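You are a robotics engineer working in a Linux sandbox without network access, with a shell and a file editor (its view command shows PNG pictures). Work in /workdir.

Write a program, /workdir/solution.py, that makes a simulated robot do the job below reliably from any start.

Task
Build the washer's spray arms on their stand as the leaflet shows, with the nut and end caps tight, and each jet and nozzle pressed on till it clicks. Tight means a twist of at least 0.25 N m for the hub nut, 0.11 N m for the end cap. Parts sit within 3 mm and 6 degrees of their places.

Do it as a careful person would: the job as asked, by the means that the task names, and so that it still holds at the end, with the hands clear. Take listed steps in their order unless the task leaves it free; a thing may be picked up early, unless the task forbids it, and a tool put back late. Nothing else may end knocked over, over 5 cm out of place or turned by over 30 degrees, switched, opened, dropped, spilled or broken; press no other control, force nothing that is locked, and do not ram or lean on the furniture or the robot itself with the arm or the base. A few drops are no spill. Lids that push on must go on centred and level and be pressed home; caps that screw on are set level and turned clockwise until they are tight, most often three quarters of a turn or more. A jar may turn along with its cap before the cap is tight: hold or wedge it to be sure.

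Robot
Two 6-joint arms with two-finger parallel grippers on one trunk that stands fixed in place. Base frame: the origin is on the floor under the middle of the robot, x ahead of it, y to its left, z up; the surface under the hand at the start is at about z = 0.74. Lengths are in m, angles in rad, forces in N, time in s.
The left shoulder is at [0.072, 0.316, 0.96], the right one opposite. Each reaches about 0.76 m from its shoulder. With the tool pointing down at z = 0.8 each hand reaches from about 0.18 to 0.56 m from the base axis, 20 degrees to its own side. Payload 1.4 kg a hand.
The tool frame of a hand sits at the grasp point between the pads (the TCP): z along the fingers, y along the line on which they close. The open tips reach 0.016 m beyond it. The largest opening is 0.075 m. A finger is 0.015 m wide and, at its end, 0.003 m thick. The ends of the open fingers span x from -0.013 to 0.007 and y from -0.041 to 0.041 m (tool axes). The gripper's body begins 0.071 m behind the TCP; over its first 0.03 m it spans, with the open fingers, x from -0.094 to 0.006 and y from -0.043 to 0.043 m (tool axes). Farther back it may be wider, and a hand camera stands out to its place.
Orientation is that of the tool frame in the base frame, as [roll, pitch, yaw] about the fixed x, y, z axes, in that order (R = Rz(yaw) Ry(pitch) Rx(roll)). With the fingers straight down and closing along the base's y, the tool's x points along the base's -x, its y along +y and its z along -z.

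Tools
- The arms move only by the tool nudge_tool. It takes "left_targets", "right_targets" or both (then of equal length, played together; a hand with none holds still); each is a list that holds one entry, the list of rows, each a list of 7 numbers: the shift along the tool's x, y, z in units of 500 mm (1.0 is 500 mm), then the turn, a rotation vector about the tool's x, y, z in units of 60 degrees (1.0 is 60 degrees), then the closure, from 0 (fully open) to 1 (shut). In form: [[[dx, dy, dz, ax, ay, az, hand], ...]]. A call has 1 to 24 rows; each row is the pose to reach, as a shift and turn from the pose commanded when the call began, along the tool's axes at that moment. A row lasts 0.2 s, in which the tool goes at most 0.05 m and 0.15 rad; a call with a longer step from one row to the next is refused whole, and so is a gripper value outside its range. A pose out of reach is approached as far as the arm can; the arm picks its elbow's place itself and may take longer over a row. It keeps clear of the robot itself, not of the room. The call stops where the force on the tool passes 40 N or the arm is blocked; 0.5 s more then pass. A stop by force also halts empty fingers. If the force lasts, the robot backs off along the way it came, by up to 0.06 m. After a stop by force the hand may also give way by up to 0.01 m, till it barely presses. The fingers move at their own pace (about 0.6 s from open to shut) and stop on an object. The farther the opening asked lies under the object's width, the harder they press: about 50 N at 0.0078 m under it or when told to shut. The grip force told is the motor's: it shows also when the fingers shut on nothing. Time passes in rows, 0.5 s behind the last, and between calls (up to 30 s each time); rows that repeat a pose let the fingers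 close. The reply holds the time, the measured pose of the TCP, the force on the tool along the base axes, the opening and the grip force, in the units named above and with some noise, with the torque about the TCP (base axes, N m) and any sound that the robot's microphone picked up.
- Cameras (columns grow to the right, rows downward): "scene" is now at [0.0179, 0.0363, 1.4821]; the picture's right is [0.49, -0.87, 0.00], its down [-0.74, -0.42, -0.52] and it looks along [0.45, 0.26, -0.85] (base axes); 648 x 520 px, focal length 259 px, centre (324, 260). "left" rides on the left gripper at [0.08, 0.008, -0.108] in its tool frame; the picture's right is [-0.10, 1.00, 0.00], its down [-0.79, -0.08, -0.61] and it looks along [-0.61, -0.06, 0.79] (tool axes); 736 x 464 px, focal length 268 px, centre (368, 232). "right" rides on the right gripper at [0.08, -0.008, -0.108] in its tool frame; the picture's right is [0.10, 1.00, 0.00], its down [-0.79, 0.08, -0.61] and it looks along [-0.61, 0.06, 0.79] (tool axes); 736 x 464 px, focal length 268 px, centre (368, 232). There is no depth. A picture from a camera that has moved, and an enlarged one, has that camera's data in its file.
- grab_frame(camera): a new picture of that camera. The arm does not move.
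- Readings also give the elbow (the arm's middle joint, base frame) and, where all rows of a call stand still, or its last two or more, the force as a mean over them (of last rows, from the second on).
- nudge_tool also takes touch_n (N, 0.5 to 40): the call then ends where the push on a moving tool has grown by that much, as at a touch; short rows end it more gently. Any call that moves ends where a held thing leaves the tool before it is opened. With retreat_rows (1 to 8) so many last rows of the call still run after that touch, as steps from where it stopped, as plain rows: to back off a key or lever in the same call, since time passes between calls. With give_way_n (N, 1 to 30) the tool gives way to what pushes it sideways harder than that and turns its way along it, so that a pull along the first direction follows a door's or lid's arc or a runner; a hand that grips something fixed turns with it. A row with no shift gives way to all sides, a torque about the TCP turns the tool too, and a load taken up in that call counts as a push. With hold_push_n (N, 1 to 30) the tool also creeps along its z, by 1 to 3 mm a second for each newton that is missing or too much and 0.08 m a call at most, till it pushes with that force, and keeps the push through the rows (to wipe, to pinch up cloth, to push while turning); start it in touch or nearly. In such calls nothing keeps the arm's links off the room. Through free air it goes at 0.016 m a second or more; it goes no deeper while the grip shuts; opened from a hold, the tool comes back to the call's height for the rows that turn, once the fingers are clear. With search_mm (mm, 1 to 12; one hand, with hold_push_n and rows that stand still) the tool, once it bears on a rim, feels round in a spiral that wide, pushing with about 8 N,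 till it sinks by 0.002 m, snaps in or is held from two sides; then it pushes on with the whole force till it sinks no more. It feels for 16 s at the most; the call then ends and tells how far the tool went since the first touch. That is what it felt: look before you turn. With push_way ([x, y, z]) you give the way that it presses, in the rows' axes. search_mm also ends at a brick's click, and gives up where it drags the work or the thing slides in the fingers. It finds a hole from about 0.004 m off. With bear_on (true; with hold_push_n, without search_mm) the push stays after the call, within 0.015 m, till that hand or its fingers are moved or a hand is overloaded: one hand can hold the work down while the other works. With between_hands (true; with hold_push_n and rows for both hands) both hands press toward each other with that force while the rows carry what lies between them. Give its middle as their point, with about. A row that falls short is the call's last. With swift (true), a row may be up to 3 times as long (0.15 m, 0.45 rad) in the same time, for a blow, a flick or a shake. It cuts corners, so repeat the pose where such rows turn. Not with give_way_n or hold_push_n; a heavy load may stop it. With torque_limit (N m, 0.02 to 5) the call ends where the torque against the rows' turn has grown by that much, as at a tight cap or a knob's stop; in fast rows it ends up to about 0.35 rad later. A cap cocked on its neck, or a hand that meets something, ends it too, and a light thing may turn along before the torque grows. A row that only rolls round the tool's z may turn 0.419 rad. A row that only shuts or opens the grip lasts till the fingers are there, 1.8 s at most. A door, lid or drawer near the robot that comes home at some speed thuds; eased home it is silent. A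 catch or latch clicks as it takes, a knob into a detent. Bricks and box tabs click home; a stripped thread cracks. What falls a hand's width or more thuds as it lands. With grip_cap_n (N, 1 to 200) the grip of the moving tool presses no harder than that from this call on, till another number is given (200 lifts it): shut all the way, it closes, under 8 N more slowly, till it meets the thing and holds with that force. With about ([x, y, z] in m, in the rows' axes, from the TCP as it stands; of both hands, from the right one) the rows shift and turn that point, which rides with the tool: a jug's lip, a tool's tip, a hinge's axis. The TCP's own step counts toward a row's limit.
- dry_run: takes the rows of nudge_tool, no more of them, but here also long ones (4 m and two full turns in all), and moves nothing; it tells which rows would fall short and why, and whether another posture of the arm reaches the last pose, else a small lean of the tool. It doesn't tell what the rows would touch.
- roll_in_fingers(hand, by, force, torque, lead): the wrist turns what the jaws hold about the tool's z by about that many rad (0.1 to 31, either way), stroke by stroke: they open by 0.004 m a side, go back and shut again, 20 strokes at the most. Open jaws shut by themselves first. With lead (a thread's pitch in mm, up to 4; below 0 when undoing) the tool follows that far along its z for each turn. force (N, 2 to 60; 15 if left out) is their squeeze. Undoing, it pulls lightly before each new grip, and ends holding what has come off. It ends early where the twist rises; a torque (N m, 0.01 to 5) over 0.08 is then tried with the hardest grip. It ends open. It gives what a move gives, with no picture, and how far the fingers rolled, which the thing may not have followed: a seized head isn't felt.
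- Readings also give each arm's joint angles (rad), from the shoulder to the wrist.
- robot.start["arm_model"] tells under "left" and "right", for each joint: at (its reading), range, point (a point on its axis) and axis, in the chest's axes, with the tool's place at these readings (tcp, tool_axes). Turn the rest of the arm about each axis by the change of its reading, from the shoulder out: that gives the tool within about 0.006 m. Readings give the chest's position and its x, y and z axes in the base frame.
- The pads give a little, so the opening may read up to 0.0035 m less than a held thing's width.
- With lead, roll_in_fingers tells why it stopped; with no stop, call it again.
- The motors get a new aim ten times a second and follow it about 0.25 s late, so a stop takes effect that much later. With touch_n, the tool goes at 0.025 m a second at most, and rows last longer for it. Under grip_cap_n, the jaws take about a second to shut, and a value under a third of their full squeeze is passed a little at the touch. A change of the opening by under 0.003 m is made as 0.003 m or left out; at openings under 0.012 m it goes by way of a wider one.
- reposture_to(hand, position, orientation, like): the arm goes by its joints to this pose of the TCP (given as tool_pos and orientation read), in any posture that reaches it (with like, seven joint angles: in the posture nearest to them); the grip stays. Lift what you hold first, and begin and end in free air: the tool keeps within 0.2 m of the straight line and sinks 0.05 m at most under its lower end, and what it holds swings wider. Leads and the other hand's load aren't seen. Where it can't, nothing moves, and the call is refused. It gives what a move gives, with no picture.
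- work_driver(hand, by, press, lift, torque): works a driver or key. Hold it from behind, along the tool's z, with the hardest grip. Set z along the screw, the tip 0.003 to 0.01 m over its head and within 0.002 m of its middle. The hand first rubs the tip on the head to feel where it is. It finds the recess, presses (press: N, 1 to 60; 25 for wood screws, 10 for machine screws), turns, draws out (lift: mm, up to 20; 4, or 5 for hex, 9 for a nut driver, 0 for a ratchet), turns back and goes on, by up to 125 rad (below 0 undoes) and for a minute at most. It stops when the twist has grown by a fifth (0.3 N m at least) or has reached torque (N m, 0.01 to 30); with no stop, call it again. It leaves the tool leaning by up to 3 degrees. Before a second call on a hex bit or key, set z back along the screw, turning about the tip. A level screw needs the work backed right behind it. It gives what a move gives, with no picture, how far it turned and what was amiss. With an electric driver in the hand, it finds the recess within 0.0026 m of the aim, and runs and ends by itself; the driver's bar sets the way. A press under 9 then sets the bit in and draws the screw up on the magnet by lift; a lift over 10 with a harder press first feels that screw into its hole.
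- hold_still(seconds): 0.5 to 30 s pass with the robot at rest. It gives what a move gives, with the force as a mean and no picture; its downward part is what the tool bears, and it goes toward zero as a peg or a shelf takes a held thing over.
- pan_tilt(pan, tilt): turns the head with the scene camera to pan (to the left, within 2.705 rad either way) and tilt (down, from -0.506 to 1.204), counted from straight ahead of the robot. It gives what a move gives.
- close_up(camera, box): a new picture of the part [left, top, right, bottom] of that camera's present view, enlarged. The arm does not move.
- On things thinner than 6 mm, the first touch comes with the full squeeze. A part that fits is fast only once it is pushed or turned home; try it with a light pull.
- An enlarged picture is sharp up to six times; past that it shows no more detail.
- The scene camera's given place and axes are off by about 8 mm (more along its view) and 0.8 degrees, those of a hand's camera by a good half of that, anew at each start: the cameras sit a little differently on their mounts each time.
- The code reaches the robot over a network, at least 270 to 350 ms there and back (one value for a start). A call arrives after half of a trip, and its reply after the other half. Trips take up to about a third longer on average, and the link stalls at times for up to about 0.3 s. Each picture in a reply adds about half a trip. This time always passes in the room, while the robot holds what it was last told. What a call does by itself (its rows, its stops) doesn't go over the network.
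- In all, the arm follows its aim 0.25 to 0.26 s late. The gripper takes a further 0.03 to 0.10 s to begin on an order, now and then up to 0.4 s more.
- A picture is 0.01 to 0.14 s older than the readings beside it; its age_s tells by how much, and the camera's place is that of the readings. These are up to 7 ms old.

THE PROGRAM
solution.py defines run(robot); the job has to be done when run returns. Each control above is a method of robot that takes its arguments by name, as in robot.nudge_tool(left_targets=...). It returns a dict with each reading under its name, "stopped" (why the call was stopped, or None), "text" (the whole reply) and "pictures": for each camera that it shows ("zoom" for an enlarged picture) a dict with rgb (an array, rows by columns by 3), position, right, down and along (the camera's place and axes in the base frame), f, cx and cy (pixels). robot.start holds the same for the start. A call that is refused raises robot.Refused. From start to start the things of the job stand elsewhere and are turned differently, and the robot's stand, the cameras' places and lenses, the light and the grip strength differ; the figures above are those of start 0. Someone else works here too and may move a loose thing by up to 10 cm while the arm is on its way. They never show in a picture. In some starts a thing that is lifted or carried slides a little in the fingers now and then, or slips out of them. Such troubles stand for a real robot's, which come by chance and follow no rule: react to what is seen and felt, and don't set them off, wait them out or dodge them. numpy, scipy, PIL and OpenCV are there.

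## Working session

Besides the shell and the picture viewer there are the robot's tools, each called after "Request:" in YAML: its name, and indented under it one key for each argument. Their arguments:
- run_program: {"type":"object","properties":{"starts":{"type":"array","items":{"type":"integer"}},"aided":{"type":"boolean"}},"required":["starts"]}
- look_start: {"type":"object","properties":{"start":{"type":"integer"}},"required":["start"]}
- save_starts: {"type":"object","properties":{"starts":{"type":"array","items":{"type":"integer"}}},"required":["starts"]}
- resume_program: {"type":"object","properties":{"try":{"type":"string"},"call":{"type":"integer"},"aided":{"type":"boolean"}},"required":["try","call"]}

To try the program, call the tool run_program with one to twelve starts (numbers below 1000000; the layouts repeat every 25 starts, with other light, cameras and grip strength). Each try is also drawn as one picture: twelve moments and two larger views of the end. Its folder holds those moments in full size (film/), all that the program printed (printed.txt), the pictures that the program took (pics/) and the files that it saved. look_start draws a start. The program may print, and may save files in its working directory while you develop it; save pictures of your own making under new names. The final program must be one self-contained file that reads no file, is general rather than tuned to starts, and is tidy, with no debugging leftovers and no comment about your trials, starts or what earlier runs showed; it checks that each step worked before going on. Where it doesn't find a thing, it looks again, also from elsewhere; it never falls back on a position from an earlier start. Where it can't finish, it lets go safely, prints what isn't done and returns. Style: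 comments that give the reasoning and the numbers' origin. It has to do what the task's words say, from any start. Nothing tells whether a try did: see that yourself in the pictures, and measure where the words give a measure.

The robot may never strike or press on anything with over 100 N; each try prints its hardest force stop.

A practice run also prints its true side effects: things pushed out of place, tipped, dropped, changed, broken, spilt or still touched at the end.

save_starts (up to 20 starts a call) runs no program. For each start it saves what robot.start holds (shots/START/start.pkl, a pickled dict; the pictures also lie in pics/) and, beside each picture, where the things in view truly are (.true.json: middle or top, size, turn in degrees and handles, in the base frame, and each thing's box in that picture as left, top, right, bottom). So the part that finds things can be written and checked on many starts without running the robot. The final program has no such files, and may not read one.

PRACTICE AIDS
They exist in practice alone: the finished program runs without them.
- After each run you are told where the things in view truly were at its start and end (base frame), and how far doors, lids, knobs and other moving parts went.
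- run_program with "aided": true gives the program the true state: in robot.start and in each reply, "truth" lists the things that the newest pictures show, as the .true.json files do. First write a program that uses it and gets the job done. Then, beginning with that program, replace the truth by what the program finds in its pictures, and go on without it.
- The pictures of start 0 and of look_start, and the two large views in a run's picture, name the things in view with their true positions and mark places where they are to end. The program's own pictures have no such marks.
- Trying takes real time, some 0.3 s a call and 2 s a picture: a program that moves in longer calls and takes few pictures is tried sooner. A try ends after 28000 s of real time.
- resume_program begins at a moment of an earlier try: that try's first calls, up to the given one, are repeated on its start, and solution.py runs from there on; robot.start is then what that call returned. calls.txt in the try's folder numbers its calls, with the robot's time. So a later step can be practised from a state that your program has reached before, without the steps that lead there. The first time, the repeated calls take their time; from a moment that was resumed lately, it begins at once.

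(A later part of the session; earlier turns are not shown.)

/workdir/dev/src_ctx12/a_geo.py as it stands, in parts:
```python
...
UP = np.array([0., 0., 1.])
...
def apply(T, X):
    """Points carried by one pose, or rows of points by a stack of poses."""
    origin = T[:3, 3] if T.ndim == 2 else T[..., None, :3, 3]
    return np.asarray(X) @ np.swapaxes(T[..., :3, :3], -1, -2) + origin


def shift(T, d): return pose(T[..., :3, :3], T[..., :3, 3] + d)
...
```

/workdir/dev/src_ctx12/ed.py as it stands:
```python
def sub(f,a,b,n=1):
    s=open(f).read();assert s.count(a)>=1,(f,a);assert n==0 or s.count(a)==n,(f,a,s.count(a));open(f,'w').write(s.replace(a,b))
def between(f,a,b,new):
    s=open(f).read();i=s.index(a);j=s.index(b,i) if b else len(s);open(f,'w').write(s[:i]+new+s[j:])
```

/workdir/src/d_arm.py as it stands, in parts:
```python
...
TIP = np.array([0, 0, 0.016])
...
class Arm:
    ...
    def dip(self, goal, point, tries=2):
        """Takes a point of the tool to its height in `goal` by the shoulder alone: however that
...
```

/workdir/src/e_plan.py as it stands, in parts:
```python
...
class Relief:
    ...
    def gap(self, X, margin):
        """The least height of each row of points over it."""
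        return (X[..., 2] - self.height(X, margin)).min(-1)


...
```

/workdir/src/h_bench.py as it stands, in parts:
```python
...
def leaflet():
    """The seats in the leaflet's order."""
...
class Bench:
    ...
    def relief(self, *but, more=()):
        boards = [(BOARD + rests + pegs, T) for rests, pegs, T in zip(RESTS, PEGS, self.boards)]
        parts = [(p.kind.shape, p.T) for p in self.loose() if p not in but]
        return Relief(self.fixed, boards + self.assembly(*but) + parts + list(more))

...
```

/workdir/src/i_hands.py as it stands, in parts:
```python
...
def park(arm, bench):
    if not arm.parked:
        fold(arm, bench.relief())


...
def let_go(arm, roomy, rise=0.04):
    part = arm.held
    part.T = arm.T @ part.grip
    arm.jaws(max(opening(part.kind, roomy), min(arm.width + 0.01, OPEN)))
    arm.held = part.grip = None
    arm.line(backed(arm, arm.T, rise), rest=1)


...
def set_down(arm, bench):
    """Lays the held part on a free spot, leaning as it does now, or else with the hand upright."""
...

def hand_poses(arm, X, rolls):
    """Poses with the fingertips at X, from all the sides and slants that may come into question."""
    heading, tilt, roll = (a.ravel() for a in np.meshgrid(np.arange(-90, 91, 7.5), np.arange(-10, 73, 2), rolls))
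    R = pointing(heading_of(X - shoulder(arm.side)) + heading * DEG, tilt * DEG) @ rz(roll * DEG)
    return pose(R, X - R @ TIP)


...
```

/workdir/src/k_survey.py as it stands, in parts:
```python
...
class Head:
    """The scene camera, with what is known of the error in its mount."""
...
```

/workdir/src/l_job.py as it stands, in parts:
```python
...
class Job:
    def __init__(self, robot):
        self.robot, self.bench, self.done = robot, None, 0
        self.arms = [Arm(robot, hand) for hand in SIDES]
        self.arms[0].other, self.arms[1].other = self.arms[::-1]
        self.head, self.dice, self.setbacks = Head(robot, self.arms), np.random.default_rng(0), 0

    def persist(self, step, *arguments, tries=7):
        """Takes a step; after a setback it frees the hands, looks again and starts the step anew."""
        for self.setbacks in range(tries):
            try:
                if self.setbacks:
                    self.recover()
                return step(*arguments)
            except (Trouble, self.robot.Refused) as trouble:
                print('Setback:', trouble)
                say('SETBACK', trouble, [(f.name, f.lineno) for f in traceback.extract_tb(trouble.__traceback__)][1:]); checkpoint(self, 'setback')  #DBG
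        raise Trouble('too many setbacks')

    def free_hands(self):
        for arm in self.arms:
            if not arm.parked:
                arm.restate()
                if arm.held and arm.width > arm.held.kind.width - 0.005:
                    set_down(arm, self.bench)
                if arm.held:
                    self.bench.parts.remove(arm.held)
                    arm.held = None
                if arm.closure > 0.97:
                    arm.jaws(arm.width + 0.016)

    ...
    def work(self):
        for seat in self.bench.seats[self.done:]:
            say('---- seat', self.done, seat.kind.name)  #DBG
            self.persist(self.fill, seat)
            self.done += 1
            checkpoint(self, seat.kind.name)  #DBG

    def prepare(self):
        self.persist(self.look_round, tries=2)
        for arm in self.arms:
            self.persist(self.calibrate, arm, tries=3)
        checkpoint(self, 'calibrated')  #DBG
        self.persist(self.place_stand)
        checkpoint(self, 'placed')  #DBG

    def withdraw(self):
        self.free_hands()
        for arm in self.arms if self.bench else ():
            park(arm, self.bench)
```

```bash
cd /workdir/src; cat a_geo.py f_cal.py j_mount.py; cat mk.sh lint.py
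```

```text
import contextlib
import itertools

import cv2
import numpy as np
from scipy.spatial import ConvexHull
from scipy.spatial.transform import Rotation

MM, DEG = 1e-3, np.pi / 180
UP = np.array([0., 0., 1.])
TABLE = 0.74


class Trouble(Exception):
    """A step did not work out; the caller looks again and retries, or gives up."""


class NoWay(Trouble):
    """The planned way cannot be taken, but another may be."""


# ---------------------------------------------------------------- geometry

def turn(axis, angle):
    """Rotation matrices about x, y or z (0, 1, 2); the angle may be an array."""
    i, j = (axis + 1) % 3, (axis + 2) % 3
    R = np.zeros(np.shape(angle) + (3, 3))
    R[..., axis, axis] = 1
    R[..., i, i] = R[..., j, j] = np.cos(angle)
    R[..., j, i] = np.sin(angle)
    R[..., i, j] = -np.sin(angle)
    return R


def rx(angle): return turn(0, angle)
def ry(angle): return turn(1, angle)
def rz(angle): return turn(2, angle)
def rotm(vector): return Rotation.from_rotvec(vector).as_matrix()
def rotvec(R): return Rotation.from_matrix(R).as_rotvec()
def norm(v): return np.linalg.norm(v, axis=-1)
def unit(v): return v / np.maximum(norm(v), 1e-12)[..., None]
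def angle_between(a, b): return np.arccos(np.clip(np.sum(unit(a) * unit(b), -1), -1, 1))
def heading_of(v): return np.arctan2(v[..., 1], v[..., 0])
def first(items): return items[0]


def pose(R=np.eye(3), p=(0, 0, 0)):
    """4 x 4 poses from rotations and positions, which may be stacks."""
    T = np.zeros(np.broadcast_shapes(np.shape(R)[:-2], np.shape(p)[:-1]) + (4, 4))
    T[..., :3, :3], T[..., :3, 3], T[..., 3, 3] = R, p, 1
    return T


def inv(T):
    R = np.swapaxes(T[..., :3, :3], -1, -2)
    return pose(R, -(R @ T[..., :3, 3:])[..., 0])


def apply(T, X):
    """Points carried by one pose, or rows of points by a stack of poses."""
    origin = T[:3, 3] if T.ndim == 2 else T[..., None, :3, 3]
    return np.asarray(X) @ np.swapaxes(T[..., :3, :3], -1, -2) + origin


def shift(T, d): return pose(T[..., :3, :3], T[..., :3, 3] + d)
def moved(T, x): return pose(rotm(x[3:]) @ T[:3, :3], T[:3, 3] + x[:3])
def diff(T, T0): return np.r_[T[:3, 3] - T0[:3, 3], rotvec(T[:3, :3] @ T0[:3, :3].T)]
def blend(A, B, s): return moved(A, s * diff(B, A))


def steps(A, B, length, angle):
    """Poses from behind A up to B, in steps no longer than these."""
    d = diff(B, A)
    n = int(max(norm(d[:3]) / length, norm(d[3:]) / angle)) + 1
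    return [moved(A, d * (i + 1) / n) for i in range(n)]


def stiffness(R, shifts, turns):
    """Weight matrix of a pose that is known to these spreads along the axes R."""
    W = np.kron(np.eye(2), R)
    return W @ np.diag(np.r_[np.ones(3) * shifts, np.ones(3) * turns] ** -2.) @ W.T

from e_plan import *
# ---------------------------------------------------------------- calibration

def sight_stand(view, T, reach, swing):
    """The stand's pose in this view, if it is within `reach` and the angle `swing` of T, and the
    weight matrix of that pose; None if it is not seen well."""
    plate, grain = STAND.shape[:1], 2 * MM if reach > 0.02 else MM
    search = Search(view.patch(T[:3, 3], 0.14 + reach, grain), BLUE)
    turns = np.arange(-(swing // (3 * DEG)), swing / (3 * DEG)) * 3 * DEG
    starts = [max((search.best(plate, moved(T, np.r_[view.T[:3, 2] * d * max(reach, 0.04), UP * a]), reach) for a in turns), key=first)
              for d in (0, -0.15, 0.15, -0.35, 0.35)]
    prior, fits = stiffness(np.eye(3), 0.02, 0.06), []
    # The plate's upper edge, its lower edge and its shadow are easily mixed up; the post tells which fit is right.
    for (_, start), shape in itertools.product(sorted(starts, key=first, reverse=True), (plate, STAND.shape)):
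        rough = refine([view], shape, start, start, prior, grain * np.array([6, 4, 2.5, 1.5]), BLUE if shape is plate else None)[0]
        fits.append(refine([view], STAND.shape, rough, start, prior, [0.003, 0.002, 0.0015], count=400))
        if fits[-1][1] > 0.85:
            break
    T0 = T  #DBG
    T, share, H = max(fits, key=lambda fit: fit[1])
    say('   stand', mmdeg(diff(T, T0)), round(share, 2), len(fits))  #DBG
    return (T, H) if share > 0.78 else None


def fit_errors(arm, sightings):
    """Finds the arm's errors under which all its sightings of the stand agree (Gauss-Newton, with
    outliers weighed down)."""
    def misses(errors):
        arm.believe(errors)
        return np.array([W @ diff(stand, arm.true_pose(q, play) @ arm.lens @ seen) for q, play, stand, seen, W in sightings])

    x = (arm.errors - arm.USUAL) / arm.SPREAD
    for tolerance in (1e4, 100, 30, 30):
        miss, *nudged = (misses(arm.USUAL + (x + dx) * arm.SPREAD) for dx in np.vstack([0 * x, 0.01 * np.eye(len(x))]))
        weight = np.repeat(1 / (1 + norm(miss) ** 2 / tolerance), 6)
        J = (nudged - miss).reshape(len(x), -1) / 0.01
        x -= np.linalg.solve(J * weight @ J.T + np.eye(len(x)), J * weight @ miss.ravel() + x)
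    say('   misses', norm(misses(arm.USUAL + x * arm.SPREAD)).round(1))  #DBG
    arm.believe(arm.USUAL + x * arm.SPREAD)


def postures_in_view(arm, X, relief, dice, stretched):
    """Postures from which the camera has X clear of the fingers, with the elbow well bent or
    else nearly straight."""
    n, draw = 60000, dice.uniform
    toward = heading_of(X - shoulder(arm.side)) + draw(-1, 1, n)
    reach, tilt = (draw(0.45, 0.72, n), draw(-15, 55, n)) if stretched else (draw(0.2, 0.62, n), draw(-20, 50, n))
    place = shoulder(arm.side) + np.c_[reach * np.cos(toward), reach * np.sin(toward), draw(-0.04, 0.04, n)]
    T = pose(pointing(toward + draw(-0.5, 0.5, n), tilt * DEG) @ rz(draw(-110, 110, n) * DEG), place)
    c = (inv(T @ arm.lens) @ np.r_[X, 1])[:, :3]
    near, aside = max(0.42, norm(X - shoulder(arm.side)) - 0.2), 0.9 if stretched else 0.7
    T = T[(c[:, 2] > 0.15) & (norm(c) < near) & (np.abs(c[:, 0] / c[:, 2]) < aside) & (np.abs(c[:, 1] / c[:, 2] + 0.42) < 0.16)]
    q = np.nan_to_num(arm.roughly(T))
    high = relief.gap(apply(T, np.vstack(finger_points(OPEN, OPEN) + (BODY,))), 3) > 0.04
    elbow = (q[:, 2] < 38 * DEG) & (leeway(arm.side, q) > 0.08) if stretched else (q[:, 2] > 50 * DEG) & (leeway(arm.side, q) > 0.25)
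    return q[high & elbow & ~cramped(arm.side, q, apply(T, BODY), 1.15)]


def unlike(postures, count):
    """A few of these postures that are as unlike each other as can be, in the order of a short tour."""
    if len(postures) <= count:
        return postures
    chosen = [postures[norm(postures - postures.mean(0)).argmin()]]
    while len(chosen) < count:
        chosen.append(postures[norm(postures[:, None] - chosen).min(1).argmax()])
    tour = [chosen.pop(0)]
    while chosen:
        tour.append(chosen.pop(int(norm(np.array(chosen) - tour[-1]).argmin())))
    return tour


def calibrate(arm, stand, relief, dice):
    """The readings are some degrees off. Pictures of the stand from unlike postures tell how."""
    sightings = []
    arm.believe(arm.USUAL)
    arm.sightings = sightings  #DBG
    for stretched, count in ((False, 9), (True, 3)):
        for q in unlike(postures_in_view(arm, stand[:3, 3], relief, dice, stretched), count):
            try:
                travel(arm, arm.true_pose(q, 0), relief, rest=3)
            except NoWay:
                say('   skipped', (q / DEG).round())  #DBG
                continue
            say('   posture', (q / DEG).round())  #DBG
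            # The stand is sought the nearer to where it should appear, the more is known.
            reach, swing = (0.07, 10) if len(sightings) < 5 else (0.035, 4) if stretched else (0.02, 1)
            view = arm.look(stand[:3, 3] + 0.03 * UP, 0.45 if len(sightings) < 3 else 0.3 if stretched else 0.26)
            seen = sight_stand(view, stand, reach, swing * DEG)
            if seen:
                # Beyond the picture's own error, a posture repeats to about 0.4 mm and 0.1 degrees.
                spread = np.linalg.inv(seen[1]) + np.diag([0.4 * MM] * 3 + [0.1 * DEG] * 3) ** 2
                sightings.append((arm.q, arm.play, stand, inv(view.T) @ seen[0], np.linalg.inv(np.linalg.cholesky(spread))))
                fit_errors(arm, sightings)
        if len(sightings) < 5:
            raise Trouble('the %s hand did not find the stand' % arm.hand)
    say('calibrated', arm.hand, (arm.errors[:6] / DEG).round(1), mmdeg(arm.errors[6:12]), mmdeg(arm.errors[12:18]), (arm.errors[18:] / DEG).round(2))  #DBG
from i_hands import *
# ---------------------------------------------------------------- seats seen from close by

def see_seat(arm, bench, seat, before=None):
    """The pose of what carries the seat (the stand or an arm), as this arm sees it from where it
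    is now, and a close-up. The longest thing in view tells the distance, the close-up the rest."""
    guide = seat.on or next((s for s in bench.seats[3::-2] if s.part and s is not seat), None)
    carried = inv(bench.place_of(guide)) @ bench.place_of(seat.on)
    expected = bench.place_of(seat.on) if before is None else before
    held = [(arm.held.kind.shape, arm.T @ arm.held.grip)] if arm.held else []
    tip = (expected @ seat.T)[:3, 3] + seat.depth * UP
    wide = arm.look(tip, 0.22)
    close = arm.look((tip + arm.T[:3, 3]) / 2, 0.05 + 2 * min(seat.kind.radius, 0.03))
    fingers = wide.hiders

    def hide_all_but(thing, carrier):
        wide.hiders = close.hiders = fingers + held + bench.assembly(thing, around=(seat, carrier))

    thing = guide.part if guide else bench.stand
    hide_all_but(thing, expected)
    shape, guess = thing.kind.shape, expected @ inv(carried)
    search = Search(wide.patch(tip, 0.15, 0.8 * MM))
    prior, fits = stiffness(np.eye(3), 0.004 if before is None else 0.0025, [0.012, 0.012, 0.03]), []

    def best_start(farther, swings, reach):
        return max((search.best(shape, moved(guess, np.r_[wide.T[:3, 2] * farther * MM, UP * a * DEG]), reach, 900)
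                    for a in swings), key=first)

    def starts():
        """Near to where it was seen just before; then farther round, and at other distances."""
        if before is not None:
            yield best_start(0, (-1.5, 0, 1.5), 0.006)
        yield from sorted((best_start(d, (-4, -2, 0, 2, 4), 0.014) for d in (0, -3, 3, -6, 6, -10, 10)), key=first, reverse=True)

    tries = []  #DBG
    for rating, start in starts():
        tries.append((rating,))  #DBG
        hide_all_but(thing, start @ carried)
        T = refine([wide], shape, start, guess, prior, np.array([3, 2, 1.5]) * MM, None, 1200)[0]
        T, share, H = refine([wide, close], shape, T, guess, prior, np.array([1.5, 1, 0.7, 0.5]) * MM, None, 1200)
        # A wrong fit may meet more edges by hiding the faint ones, so straying counts against it.
        strayed = norm((T @ carried @ seat.T - expected @ seat.T)[:3, 3]) / MM
        fits.append((share - min(strayed ** 2 / (400 if before is None else 100), 0.25), share, T, H))
        if fits[-1][0] > 0.72:
            break
    _, share, T, H = max(fits, key=first)
    carrier = T @ carried
    say('   guide', [round(t[0], 2) for t in tries], [round(f[1], 2) for f in fits], mmdeg(diff(carrier @ seat.T, expected @ seat.T)), 'sd', mmdeg(np.sqrt(np.diag(np.linalg.inv(H)))))  #DBG
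    if share < 0.45:
        for v in (wide, close): show(v, [(shape, T)], 'badseat', count=2000)  #DBG
        raise Trouble('the stand is not where it was')
    if guide and seat.on is None and not bench.seats[5].part:
        # An arm has half a millimetre and two degrees of play on the post.
        first_ = carrier  #DBG
        hide_all_but(bench.stand, carrier)
        prior = stiffness(np.eye(3), 0.0004, [0.001, 0.001, 0.03])
        carrier, share, H = refine([wide, close], STAND.shape, carrier, carrier, prior, np.array([3, 2, 1.2, 0.7]) * MM, None, 1200)
        say('   post', round(share, 2), mmdeg(diff(carrier @ seat.T, first_ @ seat.T)))  #DBG
    for v in (wide, close): show(v, [(shape, T), ((seat.on.kind if seat.on else STAND).shape, carrier)] + held, 'seat %.2f' % share, count=2000); keep(v, 'seat%d' % (v is close), kind=seat.kind, pose=carrier, tool=arm.T, width=arm.width, seat=seat.T, held=arm.held and arm.held.kind, grip=arm.held and arm.held.grip)  #DBG
    bench.note(guide, T)
    close.hiders = fingers
    return carrier, close


def see_mounted(arm, bench, seat, carrier=None, convincing=0.3):
    """The pose of the seat's part as this arm sees it, and how far that is from the seat."""
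    kind = seat.kind
    carrier, close = see_seat(arm, bench, seat, carrier)
    close.hiders = close.hiders + bench.assembly(seat.part, around=(seat, carrier))
    home = carrier @ seat.T
    grain = np.clip(kind.radius / 28, 0.3 * MM, MM)
    search = Search(close.patch(middle(kind, home), min(kind.radius, 0.12) + 0.025, grain), kind.tint)
    heights = np.arange(-3, 14) * MM
    ratings = [search.map(kind.shape, shift(home, z * UP), 1, kind.edge_count).max() for z in heights]
    start = shift(home, heights[np.argmax(ratings)] * UP)
    prior = stiffness(np.eye(3), [0.001, 0.001, 0.004], 0.03)
    T, share, _ = refine([close], kind.shape, start, start, prior, np.array([1.5, 1, 0.7, 0.5]) * MM, kind.tint, 2 * kind.edge_count)
    rating = search.map(kind.shape, T, 0, kind.edge_count)[0, 0]
    off = diff(inv(carrier) @ T, seat.T)
    say('   mounted', kind.name, round(rating, 2), round(share, 2), mmdeg(off), np.round(ratings, 2))  #DBG
    show(close, [(kind.shape, T)], 'mounted %s %.2f' % (kind.name, rating), count=kind.edge_count * 3); keep(close, 'mounted', kind=kind, pose=T, carrier=carrier, seat=seat.T)  #DBG
    return (T, off) if rating > convincing else (None, None)


# ---------------------------------------------------------------- mounting

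def tool_on(seat, carrier, part, near):
    """The tool's pose, as like `near` as can be, that has the part on its seat."""
    T, now = carrier @ seat.T, (near @ part.grip)[:3, :3]
    if part.kind.round:
        axis = np.cross(now[:, 2], T[:3, 2])
        R = rotm(unit(axis) * angle_between(now[:, 2], T[:3, 2])) @ now
    else:
        R = T[:3, :3] @ rz(np.pi * (now[:, 0] @ T[:3, 0] < 0))
    return pose(R, T[:3, 3]) @ inv(part.grip)


def line_up(arm, bench, seat, near, aside):
    """Brings the part to just over its seat's tip. Gives the tool's pose for the seated part."""
    part = arm.held
    over = raised(arm, tool_on(seat, bench.place_of(seat.on), part, near), seat.hover)
    if part.kind is WASH_ARM:
        # It hides the stand that is under it, so the first look is taken from beside the post.
        sides = shift(over, np.outer([-0.06, 0.06, 0], over[:3, 1]))
        over = sides[np.argmin(np.minimum(effort(arm, sides, bench.relief(), arm.width, arm.width) + [0, 0, 5], [99, 99, 9]))]
    go(arm, over, bench)
    carrier = see_seat(arm, bench, seat)[0]
    see_grip(arm)
    goal = tool_on(seat, carrier, part, near)
    arm.line(shift(goal, (seat.tall + 0.014) * UP), shift(goal, (seat.depth + 0.008) * UP))
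    arm.poise(shift(goal, seat.depth * UP), part.grip[:3, 3], 2 * MM, part.kind.round)
    for _ in range(2):
        # A large correction throws doubt on one of the last two looks; a further one decides.
        carrier = see_seat(arm, bench, seat, carrier)[0]
        before, goal = goal, shift(tool_on(seat, carrier, part, near), aside)
        arm.poise(shift(goal, (seat.depth - MM) * UP), part.grip[:3, 3], 0.7 * MM, part.kind.round)
        if norm(apply(goal, part.grip[:3, 3]) - apply(before, part.grip[:3, 3])) < 0.004:
            break
    return goal, carrier


def lower(arm, seat, goal):
    """Lets the part down over the tip. Gives whether it went on, rather than on top or beside."""
    point = arm.held.grip[:3, 3]
    off = lambda: apply(arm.T, point) - apply(goal, point)
    arm.dip(shift(goal, max(seat.depth - 0.01, 0) * UP), point)
    say('   entered', mmdeg(off()), arm.reply[arm.hand + '_force'], arm.width)  #DBG
    if seat.catch:
        return off()[2] < (seat.depth + seat.catch) / 2 + 0.3 * MM and norm(off()[:2]) < 3.5 * MM
    if off()[2] > seat.depth - 0.005:
        return False
    arm.line(goal, step=0.008)
    arm.dip(goal, point)
    say('   lowered', mmdeg(off()), arm.reply[arm.hand + '_force'], arm.width)  #DBG
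    return off()[2] < 0.008 and norm(off()[:2]) < 5 * MM


def press(arm):
    """Pushes the held plug home, no harder than it takes (5 to about 25 N)."""
    clicks = arm.clicks
    for newtons in (5, 9, 13, 17, 21, 26, 31):
        if arm.clicks == clicks:
            arm.bear(newtons, arm.held.grip[:3, 3])
            say('      bear', newtons, mmdeg((arm.T @ arm.held.grip)[:3, 3]), arm.reply[arm.hand + '_force'], arm.width)  #DBG


def mount(arm, bench, seat, stance, dice):
    """Sets the held part on its seat, and presses it till it clicks if it is a plug. Gives the
    pose in which the seat's carrier was seen."""
    part, (near, roomy) = arm.held, stance
    for attempt in range(3):
        # A second try is aimed a little aside, lest the same small error of sight spoil it too.
        goal, carrier = line_up(arm, bench, seat, near, attempt * dice.normal(0, 0.4 * MM, 3) * [1, 1, 0])
        clicks = arm.clicks
        done = lower(arm, seat, goal)
        if part.kind in (JET, NOZZLE):
            if done and arm.clicks == clicks:
                press(arm)
            done = arm.clicks > clicks
        if arm.width < part.kind.width - 0.005:
            raise Trouble('the %s is no longer in the fingers' % part.kind.name)
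        arm.relax()
        if done:
            part.seat, seat.part, seat.turned = seat, part, 0.
            let_go(arm, roomy)
            return carrier
        say('   NOT ON', attempt); show(arm.look(apply(arm.T, TIP), 0.08), [], 'noton')  #DBG
        arm.line(shift(goal, (seat.depth + 0.012) * UP))
    raise Trouble('the %s does not go on' % part.kind.name)


def check(arm, bench, seat, carrier, slack):
    """Gives the pose of the seat's part and how much too high it sits. If that is more than
    `slack`, or it is not on its seat, it counts as loose again."""
    part = seat.part
    T, off = see_mounted(arm, bench, seat, carrier)
    if T is None or off[2] > slack or norm(off[:2]) > 0.003:
        part.seat = seat.part = None
        if T is not None:
            part.T, part.perched = T, True
        raise Trouble('the %s does not sit right' % part.kind.name)
    return T, off[2]


# ---------------------------------------------------------------- screwing

def turning_stance(arm, X, kind, relief):
    """The longest range through which the hand can roll while it points straight down at X,
    and its pose in the middle of that range."""
    spins = np.arange(-180, 180, 5) * DEG
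    P = pose(pointing(heading_of(X - shoulder(arm.side)) + spins), X + TIP)
    free = np.isfinite(effort(arm, P, relief, kind.width, opening(kind, True)))
    runs = [list(run) for ok, run in itertools.groupby(range(len(P)), free.__getitem__) if ok]
    run = max(runs, key=len, default=[0])
    return (len(run) - 1) * 5 * DEG, P[run[len(run) // 2]]


def screwed(T, angle, pitch):
    """The pose turned clockwise about the upright through it, and down the thread."""
    return pose(rz(-angle) @ T[:3, :3], T[:3, 3] - angle / (2 * np.pi) * pitch * UP)


def stroke(arm, kind, goal, angle, pitch, **stop):
    """Takes the part anew, half the angle back from the pose `goal`, and turns it through that
    angle. Gives how far it went, and whether it went all the way."""
    def arc(T, a, b, pitch):
        return [arm.angles(screwed(T, x, pitch)) for x in np.linspace(a, b, int(abs(b - a) / 0.14) + 2)[1:]]

    start = screwed(goal, -angle / 2, 0)
    arm.follow(arc(goal, -diff(arm.T, goal)[5], -angle / 2, 0))
    arm.dip(start, TIP, 1)
    arm.settle(start, TIP, 1.5 * MM, True)
    arm.jaws(0)
    if not -0.004 < arm.width - kind.width < 0.002:
        raise Trouble('the fingers missed the %s' % kind.name)
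    start = arm.T
    free = arm.follow(arc(start, 0, angle, pitch), 1, **stop)
    went = angle / 2 - diff(arm.T, screwed(start, angle / 2, 0))[5]
    say('      stroke', round(went / DEG), free, mmdeg(arm.T[:3, 3] - goal[:3, 3]), arm.reply[arm.hand + '_force'], arm.reply[arm.hand + '_torque'], arm.width)  #DBG
    arm.jaws(opening(kind, True))
    return went, free


def tighten(arms, bench, seat):
    """Screws the nut or a cap on in strokes of half a turn, until two strokes in a row end at
    a twist well above the one that counts as tight. The turns tell whether it is home then."""
    kind = seat.kind
    pitch, twist, bite = (1.6 * MM, 0.4, 8 * MM) if kind is NUT else (2 * MM, 0.25, 5 * MM)
    X, relief = apply(bench.place_of(seat), [0, 0, seat.catch + bite]), bench.relief(seat.part)
    room, goal, arm = max(((*turning_stance(arm, X, kind, relief), arm) for arm in arms), key=first)
    angle, stops = min(room - 0.15, 3.1), 0
    say('   tighten', arm.hand, round(room / DEG))  #DBG
    if angle < 0.5:
        raise Trouble('no hand can turn the %s' % kind.name)
    arm.jaws(opening(kind, True))
    go(arm, raised(arm, goal, 0.045), bench)
    T, high = check(arm, bench, seat, None, seat.depth + 0.004)
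    goal = shift(goal, apply(T, [0, 0, bite]) - X)
    sunk = lambda: seat.turned / (2 * np.pi) * pitch
    home = shift(goal, min(sunk() - seat.catch, 0) * UP)
    now = lambda: shift(home, max(seat.catch - sunk(), 0) * UP)
    arm.line(raised(arm, goal, 0.02), raised(arm, goal, 0.002))
    while stops < 2:
        if sunk() > seat.catch + 0.008:
            seat.turned = 0.
            raise Trouble('the %s does not get tight' % kind.name)
        went, free = stroke(arm, kind, now(), angle, pitch, torque_limit=twist)
        seat.turned += went
        stops = 0 if free else stops + 1 if went < 0.6 else 1
    # Tight long before the thread's end, it is cocked: then it is undone, to be started anew.
    cocked = sunk() < 0.8 * seat.catch and high > 0.003
    say('   tight', round(seat.turned / 2 / np.pi, 2), 'turns')  #DBG
    while cocked and seat.turned > 0:
        seat.turned += stroke(arm, kind, now(), -angle, pitch)[0]
    arm.line(raised(arm, arm.T, 0.04), rest=1)
    if cocked:
        seat.turned = 0.
        raise Trouble('the %s stuck before it was home' % kind.name)
#!/bin/bash
cd /workdir/src; ./build.sh [a-p]_*.py harness.py "$@"
import ast,builtins,sys,symtable
src=open('/workdir/solution.py').read();t=symtable.symtable(src,'s','exec');G={s.get_name() for s in t.get_symbols() if s.is_assigned() or s.is_imported() or s.is_namespace()}
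def walk(t):
    for s in t.get_symbols():
        if s.is_global() and s.is_referenced() and s.get_name() not in G and not hasattr(builtins,s.get_name()): print('undefined',s.get_name(),'in',t.get_name())
    for c in t.get_children(): walk(c)
walk(t)
import collections
d=collections.Counter(n.name for n in ast.parse(src).body if isinstance(n,(ast.FunctionDef,ast.ClassDef)));print('twice',[k for k,v in d.items() if v>1])
```

```bash
cd /workdir/src; cat build.sh; grep -n "def search" -A6 k_survey.py | head -12; cat > /tmp/e.py <<'EOF'
from ed import *
sub('l_job.py','''        self.head, self.dice, self.setbacks = Head(robot, self.arms), np.random.default_rng(0), 0
''','''        self.head, self.dice, self.setbacks = Head(robot, self.arms), np.random.default_rng(0), 0

    @property
    def troubles(self):
        """What may end a step early. A fit to a poor picture can break down with a ValueError."""
        return Trouble, self.robot.Refused, ValueError
''')
sub('l_job.py','except (Trouble, self.robot.Refused) as trouble:','except self.troubles as trouble:')
between('l_job.py','    def withdraw(self):',None,'''    def withdraw(self):
        """Leaves the hands empty and clear of the work."""
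        for tries_left in (2, 1, 0):
            try:
                self.free_hands(set_down if tries_left else lower_and_open)
                for arm in self.arms if self.bench else ():
                    park(arm, self.bench)
                return
            except self.troubles as trouble:
                print('Could not withdraw:', trouble)
''')
sub('l_job.py','    def free_hands(self):','    def free_hands(self, release=set_down):')
sub('l_job.py','                    set_down(arm, self.bench)','                    release(arm, self.bench)')
sub('i_hands.py','''def hand_poses(arm, X, rolls):''','''def lower_and_open(arm, bench):
    """The last resort: lets the held part down on whatever is under it."""
    skin = apply(arm.T @ arm.held.grip, arm.held.kind.skin)
    with contextlib.suppress(Trouble):
        arm.dip(shift(arm.T, -max(bench.relief().gap(skin, 0), 0) * UP), TIP)
    let_go(arm, True)


def hand_poses(arm, X, rolls):''')
EOF
PYTHONPATH=. python /tmp/e.py
cat > q_run.py <<'EOF'
from l_job import *


def run(robot):
    job = Job(robot)
    try:
        job.prepare()
        job.work()
        print('The spray arms are built: nut and caps tight, all jets and nozzles clicked home.')
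    except Trouble as trouble:
        print('Gave up (%s). Not done: %s.' % (trouble, ', '.join(seat.kind.name for seat in leaflet()[job.done:])))
    job.withdraw()
EOF
./mk.sh y_run.py; python lint.py; head -3 y_run.py
```

```text
#!/bin/bash
cd /workdir/src; cat "$@" | grep -v '^from [a-z]_[a-z]* import \*' > ../solution.py; python -m py_compile ../solution.py
264:def search(arms, bench):
265-    """Goes over the table with the hand cameras, for parts that the head cannot see. Each look is
266-    aimed at what has not been seen yet, from the boards outward."""
267-    relief = bench.relief()
268-    spots = apply(bench.frame, [[x, y, 0.015] for x in np.arange(-0.36, 0.3, 0.03) for y in np.arange(-0.6, 0.61, 0.03)])
269-    spots = spots[relief.height(spots, 2) < TABLE + 0.015]
270-    spots = spots[np.argsort(np.min([norm(spots - T[:3, 3]) for T in bench.boards], 0))]
twice []
from l_job import *
RESUME=None;AGAIN=False
def run(robot):
```

Request:
run_program:
  starts: [31,6,39,25,26,27,28,29]
  aided: true

```text
start 31: the program ran to its end; ended at 1893 s after 946 calls; force stops 0; side effects: none; picture: runs/037_start31/film.png
truly, at the start (base frame, m): arm stand middle [0.388, 0.434, 0.802], turned 140.0 degrees; bearing ring middle [0.18, 0.854, 0.752], turned -86.0 degrees; wash arm middle [0.216, 0.626, 0.772], turned 45.0 degrees; arm spacer middle [0.671, 0.159, 0.756], turned -132.0 degrees; rinse arm middle [0.541, 0.301, 0.768], turned 45.0 degrees; thrust washer middle [0.605, 0.18, 0.76], turned -45.0 degrees; hub nut middle [0.392, 0.137, 0.75], turned -94.0 degrees; end cap middle [0.024, 0.645, 0.757], turned 91.0 degrees; end cap middle [0.074, 0.668, 0.757], turned -45.0 degrees; wash jet middle [0.02, 0.541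, 0.751], turned 55.0 degrees; wash jet middle [0.117, 0.619, 0.757], turned -45.0 degrees; wash jet middle [0.193, 0.691, 0.757], turned 76.0 degrees; wash jet middle [0.105, 0.749, 0.757], turned 33.0 degrees; rinse nozzle middle [0.426, 0.175, 0.757], turned 148.0 degrees; rinse nozzle middle [0.53, 0.205, 0.757], turned -45.0 degrees; rinse nozzle middle [0.561, 0.239, 0.757], turned 64.0 degrees
truly, at the end (base frame, m): arm stand middle [0.387, 0.429, 0.802], turned 137.0 degrees; bearing ring middle [0.387, 0.428, 0.784], turned -102.0 degrees; wash arm middle [0.387, 0.429, 0.804], turned -45.0 degrees; arm spacer middle [0.387, 0.428, 0.818], turned -92.0 degrees; rinse arm middle [0.387, 0.429, 0.838], turned 44.0 degrees; thrust washer middle [0.387, 0.429, 0.843], turned 60.0 degrees; hub nut middle [0.387, 0.429, 0.855], turned 156.0 degrees; end cap middle [0.28, 0.536, 0.818], turned -178.0 degrees; end cap middle [0.494, 0.321, 0.818], turned -56.0 degrees; wash jet middle [0.351, 0.466, 0.818], turned 166.0 degrees; wash jet middle [0.424, 0.392, 0.818], turned -147.0 degrees; wash jet middle [0.456, 0.359, 0.818], turned -48.0 degrees; wash jet middle [0.318, 0.498, 0.818], turned 50.0 degrees; rinse nozzle middle [0.343, 0.386, 0.851], turned -170.0 degrees; rinse nozzle middle [0.431, 0.472, 0.851], turned 1.0 degrees; rinse nozzle middle [0.472, 0.511, 0.851], turned 99.0 degrees
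Setback: the thrust washer does not go on
done

start 6: the program ran to its end; ended at 1932 s after 952 calls; force stops 0; side effects: none; picture: runs/037_start6/film.png
truly, at the start (base frame, m): arm stand middle [0.388, 0.434, 0.802], turned 140.0 degrees; bearing ring middle [0.18, 0.854, 0.752], turned -86.0 degrees; wash arm middle [0.216, 0.626, 0.772], turned 45.0 degrees; arm spacer middle [0.671, 0.159, 0.756], turned -132.0 degrees; rinse arm middle [0.541, 0.301, 0.768], turned 45.0 degrees; thrust washer middle [0.605, 0.18, 0.76], turned -45.0 degrees; hub nut middle [0.392, 0.137, 0.75], turned -94.0 degrees; end cap middle [0.024, 0.645, 0.757], turned 91.0 degrees; end cap middle [0.074, 0.668, 0.757], turned -45.0 degrees; wash jet middle [0.02, 0.541, 0.751], turned 55.0 degrees; wash jet middle [0.117, 0.619, 0.757], turned -45.0 degrees; wash jet middle [0.193, 0.691, 0.757], turned 76.0 degrees; wash jet middle [0.105, 0.749, 0.757], turned 33.0 degrees; rinse nozzle middle [0.426, 0.175, 0.757], turned 148.0 degrees; rinse nozzle middle [0.53, 0.205, 0.757], turned -45.0 degrees; rinse nozzle middle [0.561, 0.239, 0.757], turned 64.0 degrees
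truly, at the end (base frame, m): arm stand middle [0.388, 0.434, 0.802], turned 140.0 degrees; bearing ring middle [0.387, 0.435, 0.784], turned -176.0 degrees; wash arm middle [0.387, 0.435, 0.804], turned -40.0 degrees; rinse arm middle [0.388, 0.434, 0.838], turned 48.0 degrees; thrust washer middle [0.388, 0.434, 0.843], turned -31.0 degrees; hub nut middle [0.388, 0.434, 0.855], turned 176.0 degrees; end cap middle [0.27, 0.532, 0.818], turned 101.0 degrees; end cap middle [0.505, 0.338, 0.818], turned -146.0 degrees; wash jet middle [0.312, 0.497, 0.818], turned -10.0 degrees; wash jet middle [0.428, 0.402, 0.818], turned 177.0 degrees; wash jet middle [0.463, 0.372, 0.818], turned -129.0 degrees; wash jet middle [0.347, 0.468, 0.818], turned -11.0 degrees; rinse nozzle middle [0.347, 0.388, 0.851], turned -167.0 degrees; rinse nozzle middle [0.429, 0.48, 0.851], turned -7.0 degrees; rinse nozzle middle [0.466, 0.522, 0.851], turned 90.0 degrees; rinse nozzle middle [0.31, 0.346, 0.851], turned 126.0 degrees
Setback: the bearing ring is not where it was
Setback: the jet has been moved
Setback: the jet has been moved
Setback: the jet has been moved
Setback: the jet has been moved
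done

start 39: the program ran to its end; ended at 2046 s after 991 calls; force stops 0; side effects: none; picture: runs/037_start39/film.png
truly, at the start (base frame, m): arm stand middle [0.468, 0.1, 0.802], turned 0.0 degrees; wash arm middle [0.545, 0.34, 0.772], turned 0.0 degrees; arm spacer middle [0.728, -0.248, 0.755], turned -82.0 degrees; rinse arm middle [0.545, -0.12, 0.768], turned 0.0 degrees; thrust washer middle [0.505, -0.25, 0.76], turned -90.0 degrees; hub nut middle [0.399, -0.223, 0.758], turned 43.0 degrees; end cap middle [0.41, 0.47, 0.757], turned -90.0 degrees; end cap middle [0.475, 0.47, 0.757], turned -90.0 degrees; wash jet middle [0.308, 0.324, 0.749], turned 5.0 degrees; wash jet middle [0.48, 0.394, 0.757], turned 3.0 degrees; wash jet middle [0.53, 0.405, 0.757], turned -90.0 degrees; rinse nozzle middle [0.446, -0.167, 0.757], turned 97.0 degrees; rinse nozzle middle [0.475, -0.202, 0.757], turned -96.0 degrees; rinse nozzle middle [0.487, -0.167, 0.757], turned 98.0 degrees; rinse nozzle middle [0.641, -0.285, 0.757], turned 149.0 degrees
truly, at the end (base frame, m): arm stand middle [0.377, 0.161, 0.802], turned 25.0 degrees; wash arm middle [0.377, 0.161, 0.804], turned 23.0 degrees; arm spacer middle [0.377, 0.16, 0.818], turned 115.0 degrees; rinse arm middle [0.377, 0.161, 0.838], turned -67.0 degrees; thrust washer middle [0.378, 0.162, 0.843], turned -63.0 degrees; hub nut middle [0.377, 0.161, 0.855], turned 55.0 degrees; end cap middle [0.237, 0.103, 0.818], turned 112.0 degrees; end cap middle [0.517, 0.22, 0.818], turned -134.0 degrees; wash jet middle [0.329, 0.141, 0.818], turned 172.0 degrees; wash jet middle [0.287, 0.123, 0.818], turned -58.0 degrees; wash jet middle [0.425, 0.181, 0.818], turned -123.0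 degrees; wash jet middle [0.468, 0.199, 0.818], turned -140.0 degrees; rinse nozzle middle [0.424, 0.053, 0.851], turned 93.0 degrees; rinse nozzle middle [0.353, 0.218, 0.851], turned -145.0 degrees; rinse nozzle middle [0.403, 0.105, 0.851], turned 78.0 degrees; rinse nozzle middle [0.331, 0.27, 0.851], turned 5.0 degrees
Setback: the spacer is not where it was
done

start 25: the program ran to its end; ended at 1810 s after 853 calls; force stops 0; side effects: none; picture: runs/037_start25/film.png
truly, at the start (base frame, m): arm stand middle [0.564, 0.246, 0.802], turned -66.0 degrees; wash arm middle [0.545, 0.44, 0.772], turned 0.0 degrees; arm spacer middle [0.619, -0.202, 0.757], turned -57.0 degrees; rinse arm middle [0.56, 0.019, 0.761], turned -160.0 degrees; thrust washer middle [0.505, -0.15, 0.76], turned -90.0 degrees; hub nut middle [0.349, -0.016, 0.75], turned -38.0 degrees; end cap middle [0.238, 0.489, 0.75], turned 28.0 degrees; end cap middle [0.475, 0.57, 0.757], turned -90.0 degrees; wash jet middle [0.23, 0.557, 0.749], turned -111.0 degrees; wash jet middle [0.47, 0.505, 0.757], turned -90.0 degrees; wash jet middle [0.522, 0.392, 0.749], turned -176.0 degrees; wash jet middle [0.516, 0.585, 0.757], turned 127.0 degrees; rinse nozzle middle [0.251, -0.136, 0.749], turned 10.0 degrees; rinse nozzle middle [0.487, -0.088, 0.757], turned 125.0 degrees; rinse nozzle middle [0.52, -0.105, 0.757], turned -124.0 degrees; rinse nozzle middle [0.707, -0.213, 0.749], turned 7.0 degrees
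truly, at the end (base frame, m): arm stand middle [0.366, 0.243, 0.802], turned -71.0 degrees; bearing ring middle [0.367, 0.244, 0.784], turned 18.0 degrees; wash arm middle [0.366, 0.243, 0.804], turned -72.0 degrees; arm spacer middle [0.367, 0.243, 0.818], turned -14.0 degrees; rinse arm middle [0.366, 0.243, 0.838], turned -164.0 degrees; thrust washer middle [0.366, 0.243, 0.843], turned -3.0 degrees; hub nut middle [0.366, 0.243, 0.855], turned -127.0 degrees; end cap middle [0.413, 0.099, 0.818], turned 118.0 degrees; end cap middle [0.319, 0.388, 0.818], turned -171.0 degrees; wash jet middle [0.35, 0.293, 0.818], turned -112.0 degrees; wash jet middle [0.382, 0.194, 0.818], turned -104.0 degrees; wash jet middle [0.396, 0.15, 0.818], turned 29.0 degrees; wash jet middle [0.336, 0.336, 0.818], turned 53.0 degrees; rinse nozzle middle [0.307, 0.225, 0.851], turned 30.0 degrees; rinse nozzle middle [0.479, 0.277, 0.851], turned 170.0 degrees; rinse nozzle middle [0.425, 0.261, 0.851], turned -131.0 degrees
done

start 26: the program ran to its end; ended at 1854 s after 886 calls; force stops 0; side effects: none; picture: runs/037_start26/film.png
truly, at the start (base frame, m): arm stand middle [0.458, 0.048, 0.802], turned 108.0 degrees; bearing ring middle [0.542, 0.449, 0.752], turned -14.0 degrees; wash arm middle [0.545, 0.29, 0.772], turned 0.0 degrees; arm spacer middle [0.718, -0.311, 0.757], turned 24.0 degrees; rinse arm middle [0.545, -0.17, 0.768], turned 0.0 degrees; thrust washer middle [0.505, -0.3, 0.76], turned -90.0 degrees; hub nut middle [0.38, -0.277, 0.758], turned 39.0 degrees; end cap middle [0.41, 0.42, 0.757], turned -90.0 degrees; end cap middle [0.46, 0.4, 0.757], turned -141.0 degrees; wash jet middle [0.333, 0.431, 0.749],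 turned 56.0 degrees; wash jet middle [0.47, 0.355, 0.757], turned -90.0 degrees; wash jet middle [0.53, 0.355, 0.757], turned -90.0 degrees; wash jet middle [0.674, 0.444, 0.757], turned -60.0 degrees; rinse nozzle middle [0.458, -0.324, 0.757], turned -103.0 degrees; rinse nozzle middle [0.507, -0.097, 0.749], turned 66.0 degrees; rinse nozzle middle [0.51, -0.238, 0.757], turned -84.0 degrees
truly, at the end (base frame, m): arm stand middle [0.365, 0.062, 0.802], turned 104.0 degrees; bearing ring middle [0.365, 0.063, 0.784], turned -74.0 degrees; wash arm middle [0.365, 0.063, 0.804], turned -76.0 degrees; arm spacer middle [0.365, 0.063, 0.818], turned 128.0 degrees; rinse arm middle [0.365, 0.062, 0.838], turned 12.0 degrees; thrust washer middle [0.365, 0.062, 0.843], turned -51.0 degrees; hub nut middle [0.365, 0.062, 0.855], turned -83.0 degrees; end cap middle [0.328, 0.21, 0.818], turned -35.0 degrees; end cap middle [0.402, -0.085, 0.818], turned -144.0 degrees; wash jet middle [0.353, 0.113, 0.818], turned -139.0 degrees; wash jet middle [0.389, -0.032, 0.818], turned 133.0 degrees; wash jet middle [0.378, 0.012, 0.818], turned 84.0 degrees; wash jet middle [0.341, 0.158, 0.818], turned -169.0 degrees; rinse nozzle middle [0.305, 0.05, 0.851], turned -59.0 degrees; rinse nozzle middle [0.481, 0.087, 0.851], turned 151.0 degrees; rinse nozzle middle [0.426, 0.075, 0.851], turned -56.0 degrees
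done

start 27: the program ran to its end; ended at 2413 s after 1029 calls; force stops 0; side effects: wa end0 on the floor; picture: runs/037_start27/film.png
truly, at the start (base frame, m): arm stand middle [0.504, 0.137, 0.802], turned 114.0 degrees; bearing ring middle [0.653, 0.529, 0.752], turned -105.0 degrees; wash arm middle [0.545, 0.34, 0.772], turned 0.0 degrees; arm spacer middle [0.691, -0.274, 0.757], turned -142.0 degrees; rinse arm middle [0.545, -0.12, 0.768], turned 0.0 degrees; thrust washer middle [0.505, -0.25, 0.76], turned -90.0 degrees; hub nut middle [0.456, -0.03, 0.75], turned 120.0 degrees; end cap middle [0.292, 0.442, 0.75], turned -90.0 degrees; end cap middle [0.475, 0.47, 0.757], turned -90.0 degrees; wash jet middle [0.253, 0.271, 0.749], turned 171.0 degrees; wash jet middle [0.495, 0.389, 0.757], turned -119.0 degrees; wash jet middle [0.53, 0.405, 0.757], turned -90.0 degrees; rinse nozzle middle [0.402, -0.056, 0.749], turned 75.0 degrees; rinse nozzle middle [0.47, -0.18, 0.757], turned -90.0 degrees; rinse nozzle middle [0.53, -0.18, 0.757], turned -90.0 degrees; rinse nozzle middle [0.73, -0.143, 0.747], turned -85.0 degrees
truly, at the end (base frame, m): arm stand middle [0.369, 0.159, 0.802], turned 109.0 degrees; wash arm middle [0.369, 0.159, 0.804], turned -71.0 degrees; arm spacer middle [0.37, 0.159, 0.818], turned -52.0 degrees; rinse arm middle [0.369, 0.159, 0.838], turned 17.0 degrees; thrust washer middle [0.369, 0.16, 0.843], turned 2.0 degrees; hub nut middle [0.369, 0.159, 0.855], turned 37.0 degrees; end cap middle [0.418, 0.015, 0.818], turned 118.0 degrees; wash jet middle [0.253, 0.271, 0.749], turned 171.0 degrees; wash jet middle [0.495, 0.389, 0.757], turned -118.0 degrees; wash jet middle [0.53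, 0.405, 0.757], turned -90.0 degrees; wash jet middle [0.703, 0.425, 0.757], turned 60.0 degrees; rinse nozzle middle [0.402, -0.056, 0.749], turned 75.0 degrees; rinse nozzle middle [0.47, -0.18, 0.757], turned -90.0 degrees; rinse nozzle middle [0.53, -0.18, 0.757], turned -90.0 degrees
Setback: the fingers missed the end cap
Setback: the end cap does not sit right
Setback: the end cap is not where it was
Setback: found no end cap
Setback: the end cap is not where it was
Setback: the end cap is not where it was
Setback: found no end cap
Setback: the end cap is not where it was
Setback: the end cap is not where it was
Not done: too many setbacks 7

start 28: the program ran to its end; ended at 1662 s after 819 calls; force stops 0; side effects: none; picture: runs/037_start28/film.png
truly, at the start (base frame, m): arm stand middle [0.506, 0.055, 0.802], turned -74.0 degrees; bearing ring middle [0.698, 0.495, 0.752], turned -92.0 degrees; wash arm middle [0.545, 0.34, 0.772], turned 0.0 degrees; arm spacer middle [0.573, -0.267, 0.757], turned -108.0 degrees; rinse arm middle [0.545, -0.12, 0.768], turned 0.0 degrees; thrust washer middle [0.505, -0.25, 0.76], turned -90.0 degrees; hub nut middle [0.336, -0.264, 0.75], turned -134.0 degrees; end cap middle [0.273, 0.416, 0.75], turned 69.0 degrees; end cap middle [0.437, 0.481, 0.757], turned -172.0 degrees; wash jet middle [0.473, 0.27, 0.749], turned -156.0 degrees; wash jet middle [0.47, 0.405, 0.757], turned -90.0 degrees; wash jet middle [0.547, 0.388, 0.757], turned 76.0 degrees; wash jet middle [0.639, 0.408, 0.757], turned 92.0 degrees; rinse nozzle middle [0.261, -0.077, 0.749], turned -123.0 degrees; rinse nozzle middle [0.47, -0.18, 0.757], turned -90.0 degrees; rinse nozzle middle [0.5, -0.169, 0.757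], turned 4.0 degrees
truly, at the end (base frame, m): arm stand middle [0.38, 0.108, 0.802], turned -89.0 degrees; bearing ring middle [0.38, 0.107, 0.784], turned -156.0 degrees; wash arm middle [0.38, 0.108, 0.804], turned -91.0 degrees; arm spacer middle [0.379, 0.107, 0.818], turned -34.0 degrees; rinse arm middle [0.38, 0.108, 0.838], turned -1.0 degrees; thrust washer middle [0.379, 0.108, 0.843], turned -30.0 degrees; hub nut middle [0.38, 0.108, 0.855], turned -106.0 degrees; end cap middle [0.377, -0.044, 0.818], turned -159.0 degrees; end cap middle [0.383, 0.26, 0.818], turned 105.0 degrees; wash jet middle [0.378, 0.01, 0.818], turned -138.0 degrees; wash jet middle [0.379, 0.056, 0.818], turned 147.0 degrees; wash jet middle [0.381, 0.16, 0.818], turned -38.0 degrees; wash jet middle [0.382, 0.206, 0.818], turned -17.0 degrees; rinse nozzle middle [0.443, 0.106, 0.852], turned -65.0 degrees; rinse nozzle middle [0.318, 0.109, 0.851], turned -26.0 degrees; rinse nozzle middle [0.498, 0.105, 0.851], turned 38.0 degrees
done

start 29: the program ran to its end; ended at 2468 s after 1116 calls; force stops 0; side effects: none; picture: runs/037_start29/film.png
truly, at the start (base frame, m): arm stand middle [0.537, 0.11, 0.802], turned 27.0 degrees; bearing ring middle [0.712, 0.448, 0.752], turned -75.0 degrees; wash arm middle [0.491, 0.304, 0.767], turned 0.0 degrees; arm spacer middle [0.683, -0.279, 0.757], turned -114.0 degrees; rinse arm middle [0.545, -0.12, 0.768], turned 0.0 degrees; thrust washer middle [0.505, -0.25, 0.76], turned -90.0 degrees; hub nut middle [0.345, -0.274, 0.75], turned -2.0 degrees; end cap middle [0.41, 0.47, 0.757], turned -90.0 degrees; end cap middle [0.475, 0.47, 0.757], turned -90.0 degrees; wash jet middle [0.399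, 0.386, 0.757], turned 112.0 degrees; wash jet middle [0.47, 0.405, 0.757], turned -90.0 degrees; wash jet middle [0.477, 0.367, 0.757], turned 124.0 degrees; wash jet middle [0.59, 0.502, 0.757], turned 93.0 degrees; rinse nozzle middle [0.445, -0.049, 0.749], turned 141.0 degrees; rinse nozzle middle [0.49, -0.19, 0.757], turned 47.0 degrees; rinse nozzle middle [0.544, -0.197, 0.757], turned -78.0 degrees
truly, at the end (base frame, m): arm stand middle [0.366, 0.119, 0.802], turned 44.0 degrees; wash arm middle [0.366, 0.119, 0.804], turned -139.0 degrees; arm spacer middle [0.366, 0.118, 0.818], turned -70.0 degrees; rinse arm middle [0.366, 0.119, 0.838], turned 132.0 degrees; hub nut middle [0.366, 0.119, 0.855], turned -96.0 degrees; end cap middle [0.252, 0.019, 0.818], turned -166.0 degrees; end cap middle [0.48, 0.219, 0.818], turned 176.0 degrees; wash jet middle [0.292, 0.054, 0.818], turned -15.0 degrees; wash jet middle [0.405, 0.153, 0.818], turned -23.0 degrees; wash jet middle [0.327, 0.085, 0.818], turned -55.0 degrees; wash jet middle [0.44, 0.183, 0.818], turned 86.0 degrees; rinse nozzle middle [0.444, 0.03, 0.851], turned -129.0 degrees; rinse nozzle middle [0.407, 0.072, 0.851], turned 77.0 degrees; rinse nozzle middle [0.325, 0.165, 0.851], turned -35.0 degrees; rinse nozzle middle [0.731, -0.068, 0.748], turned -173.0 degrees
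Setback: the nozzle is not where it was
Setback: no hand can get at the nozzle
Setback: found no nozzle
Setback: no hand can get at the nozzle
Setback: no hand can get at the nozzle
Setback: no hand can get at the nozzle
Setback: no hand can get at the nozzle
Not done: too many setbacks 15
```

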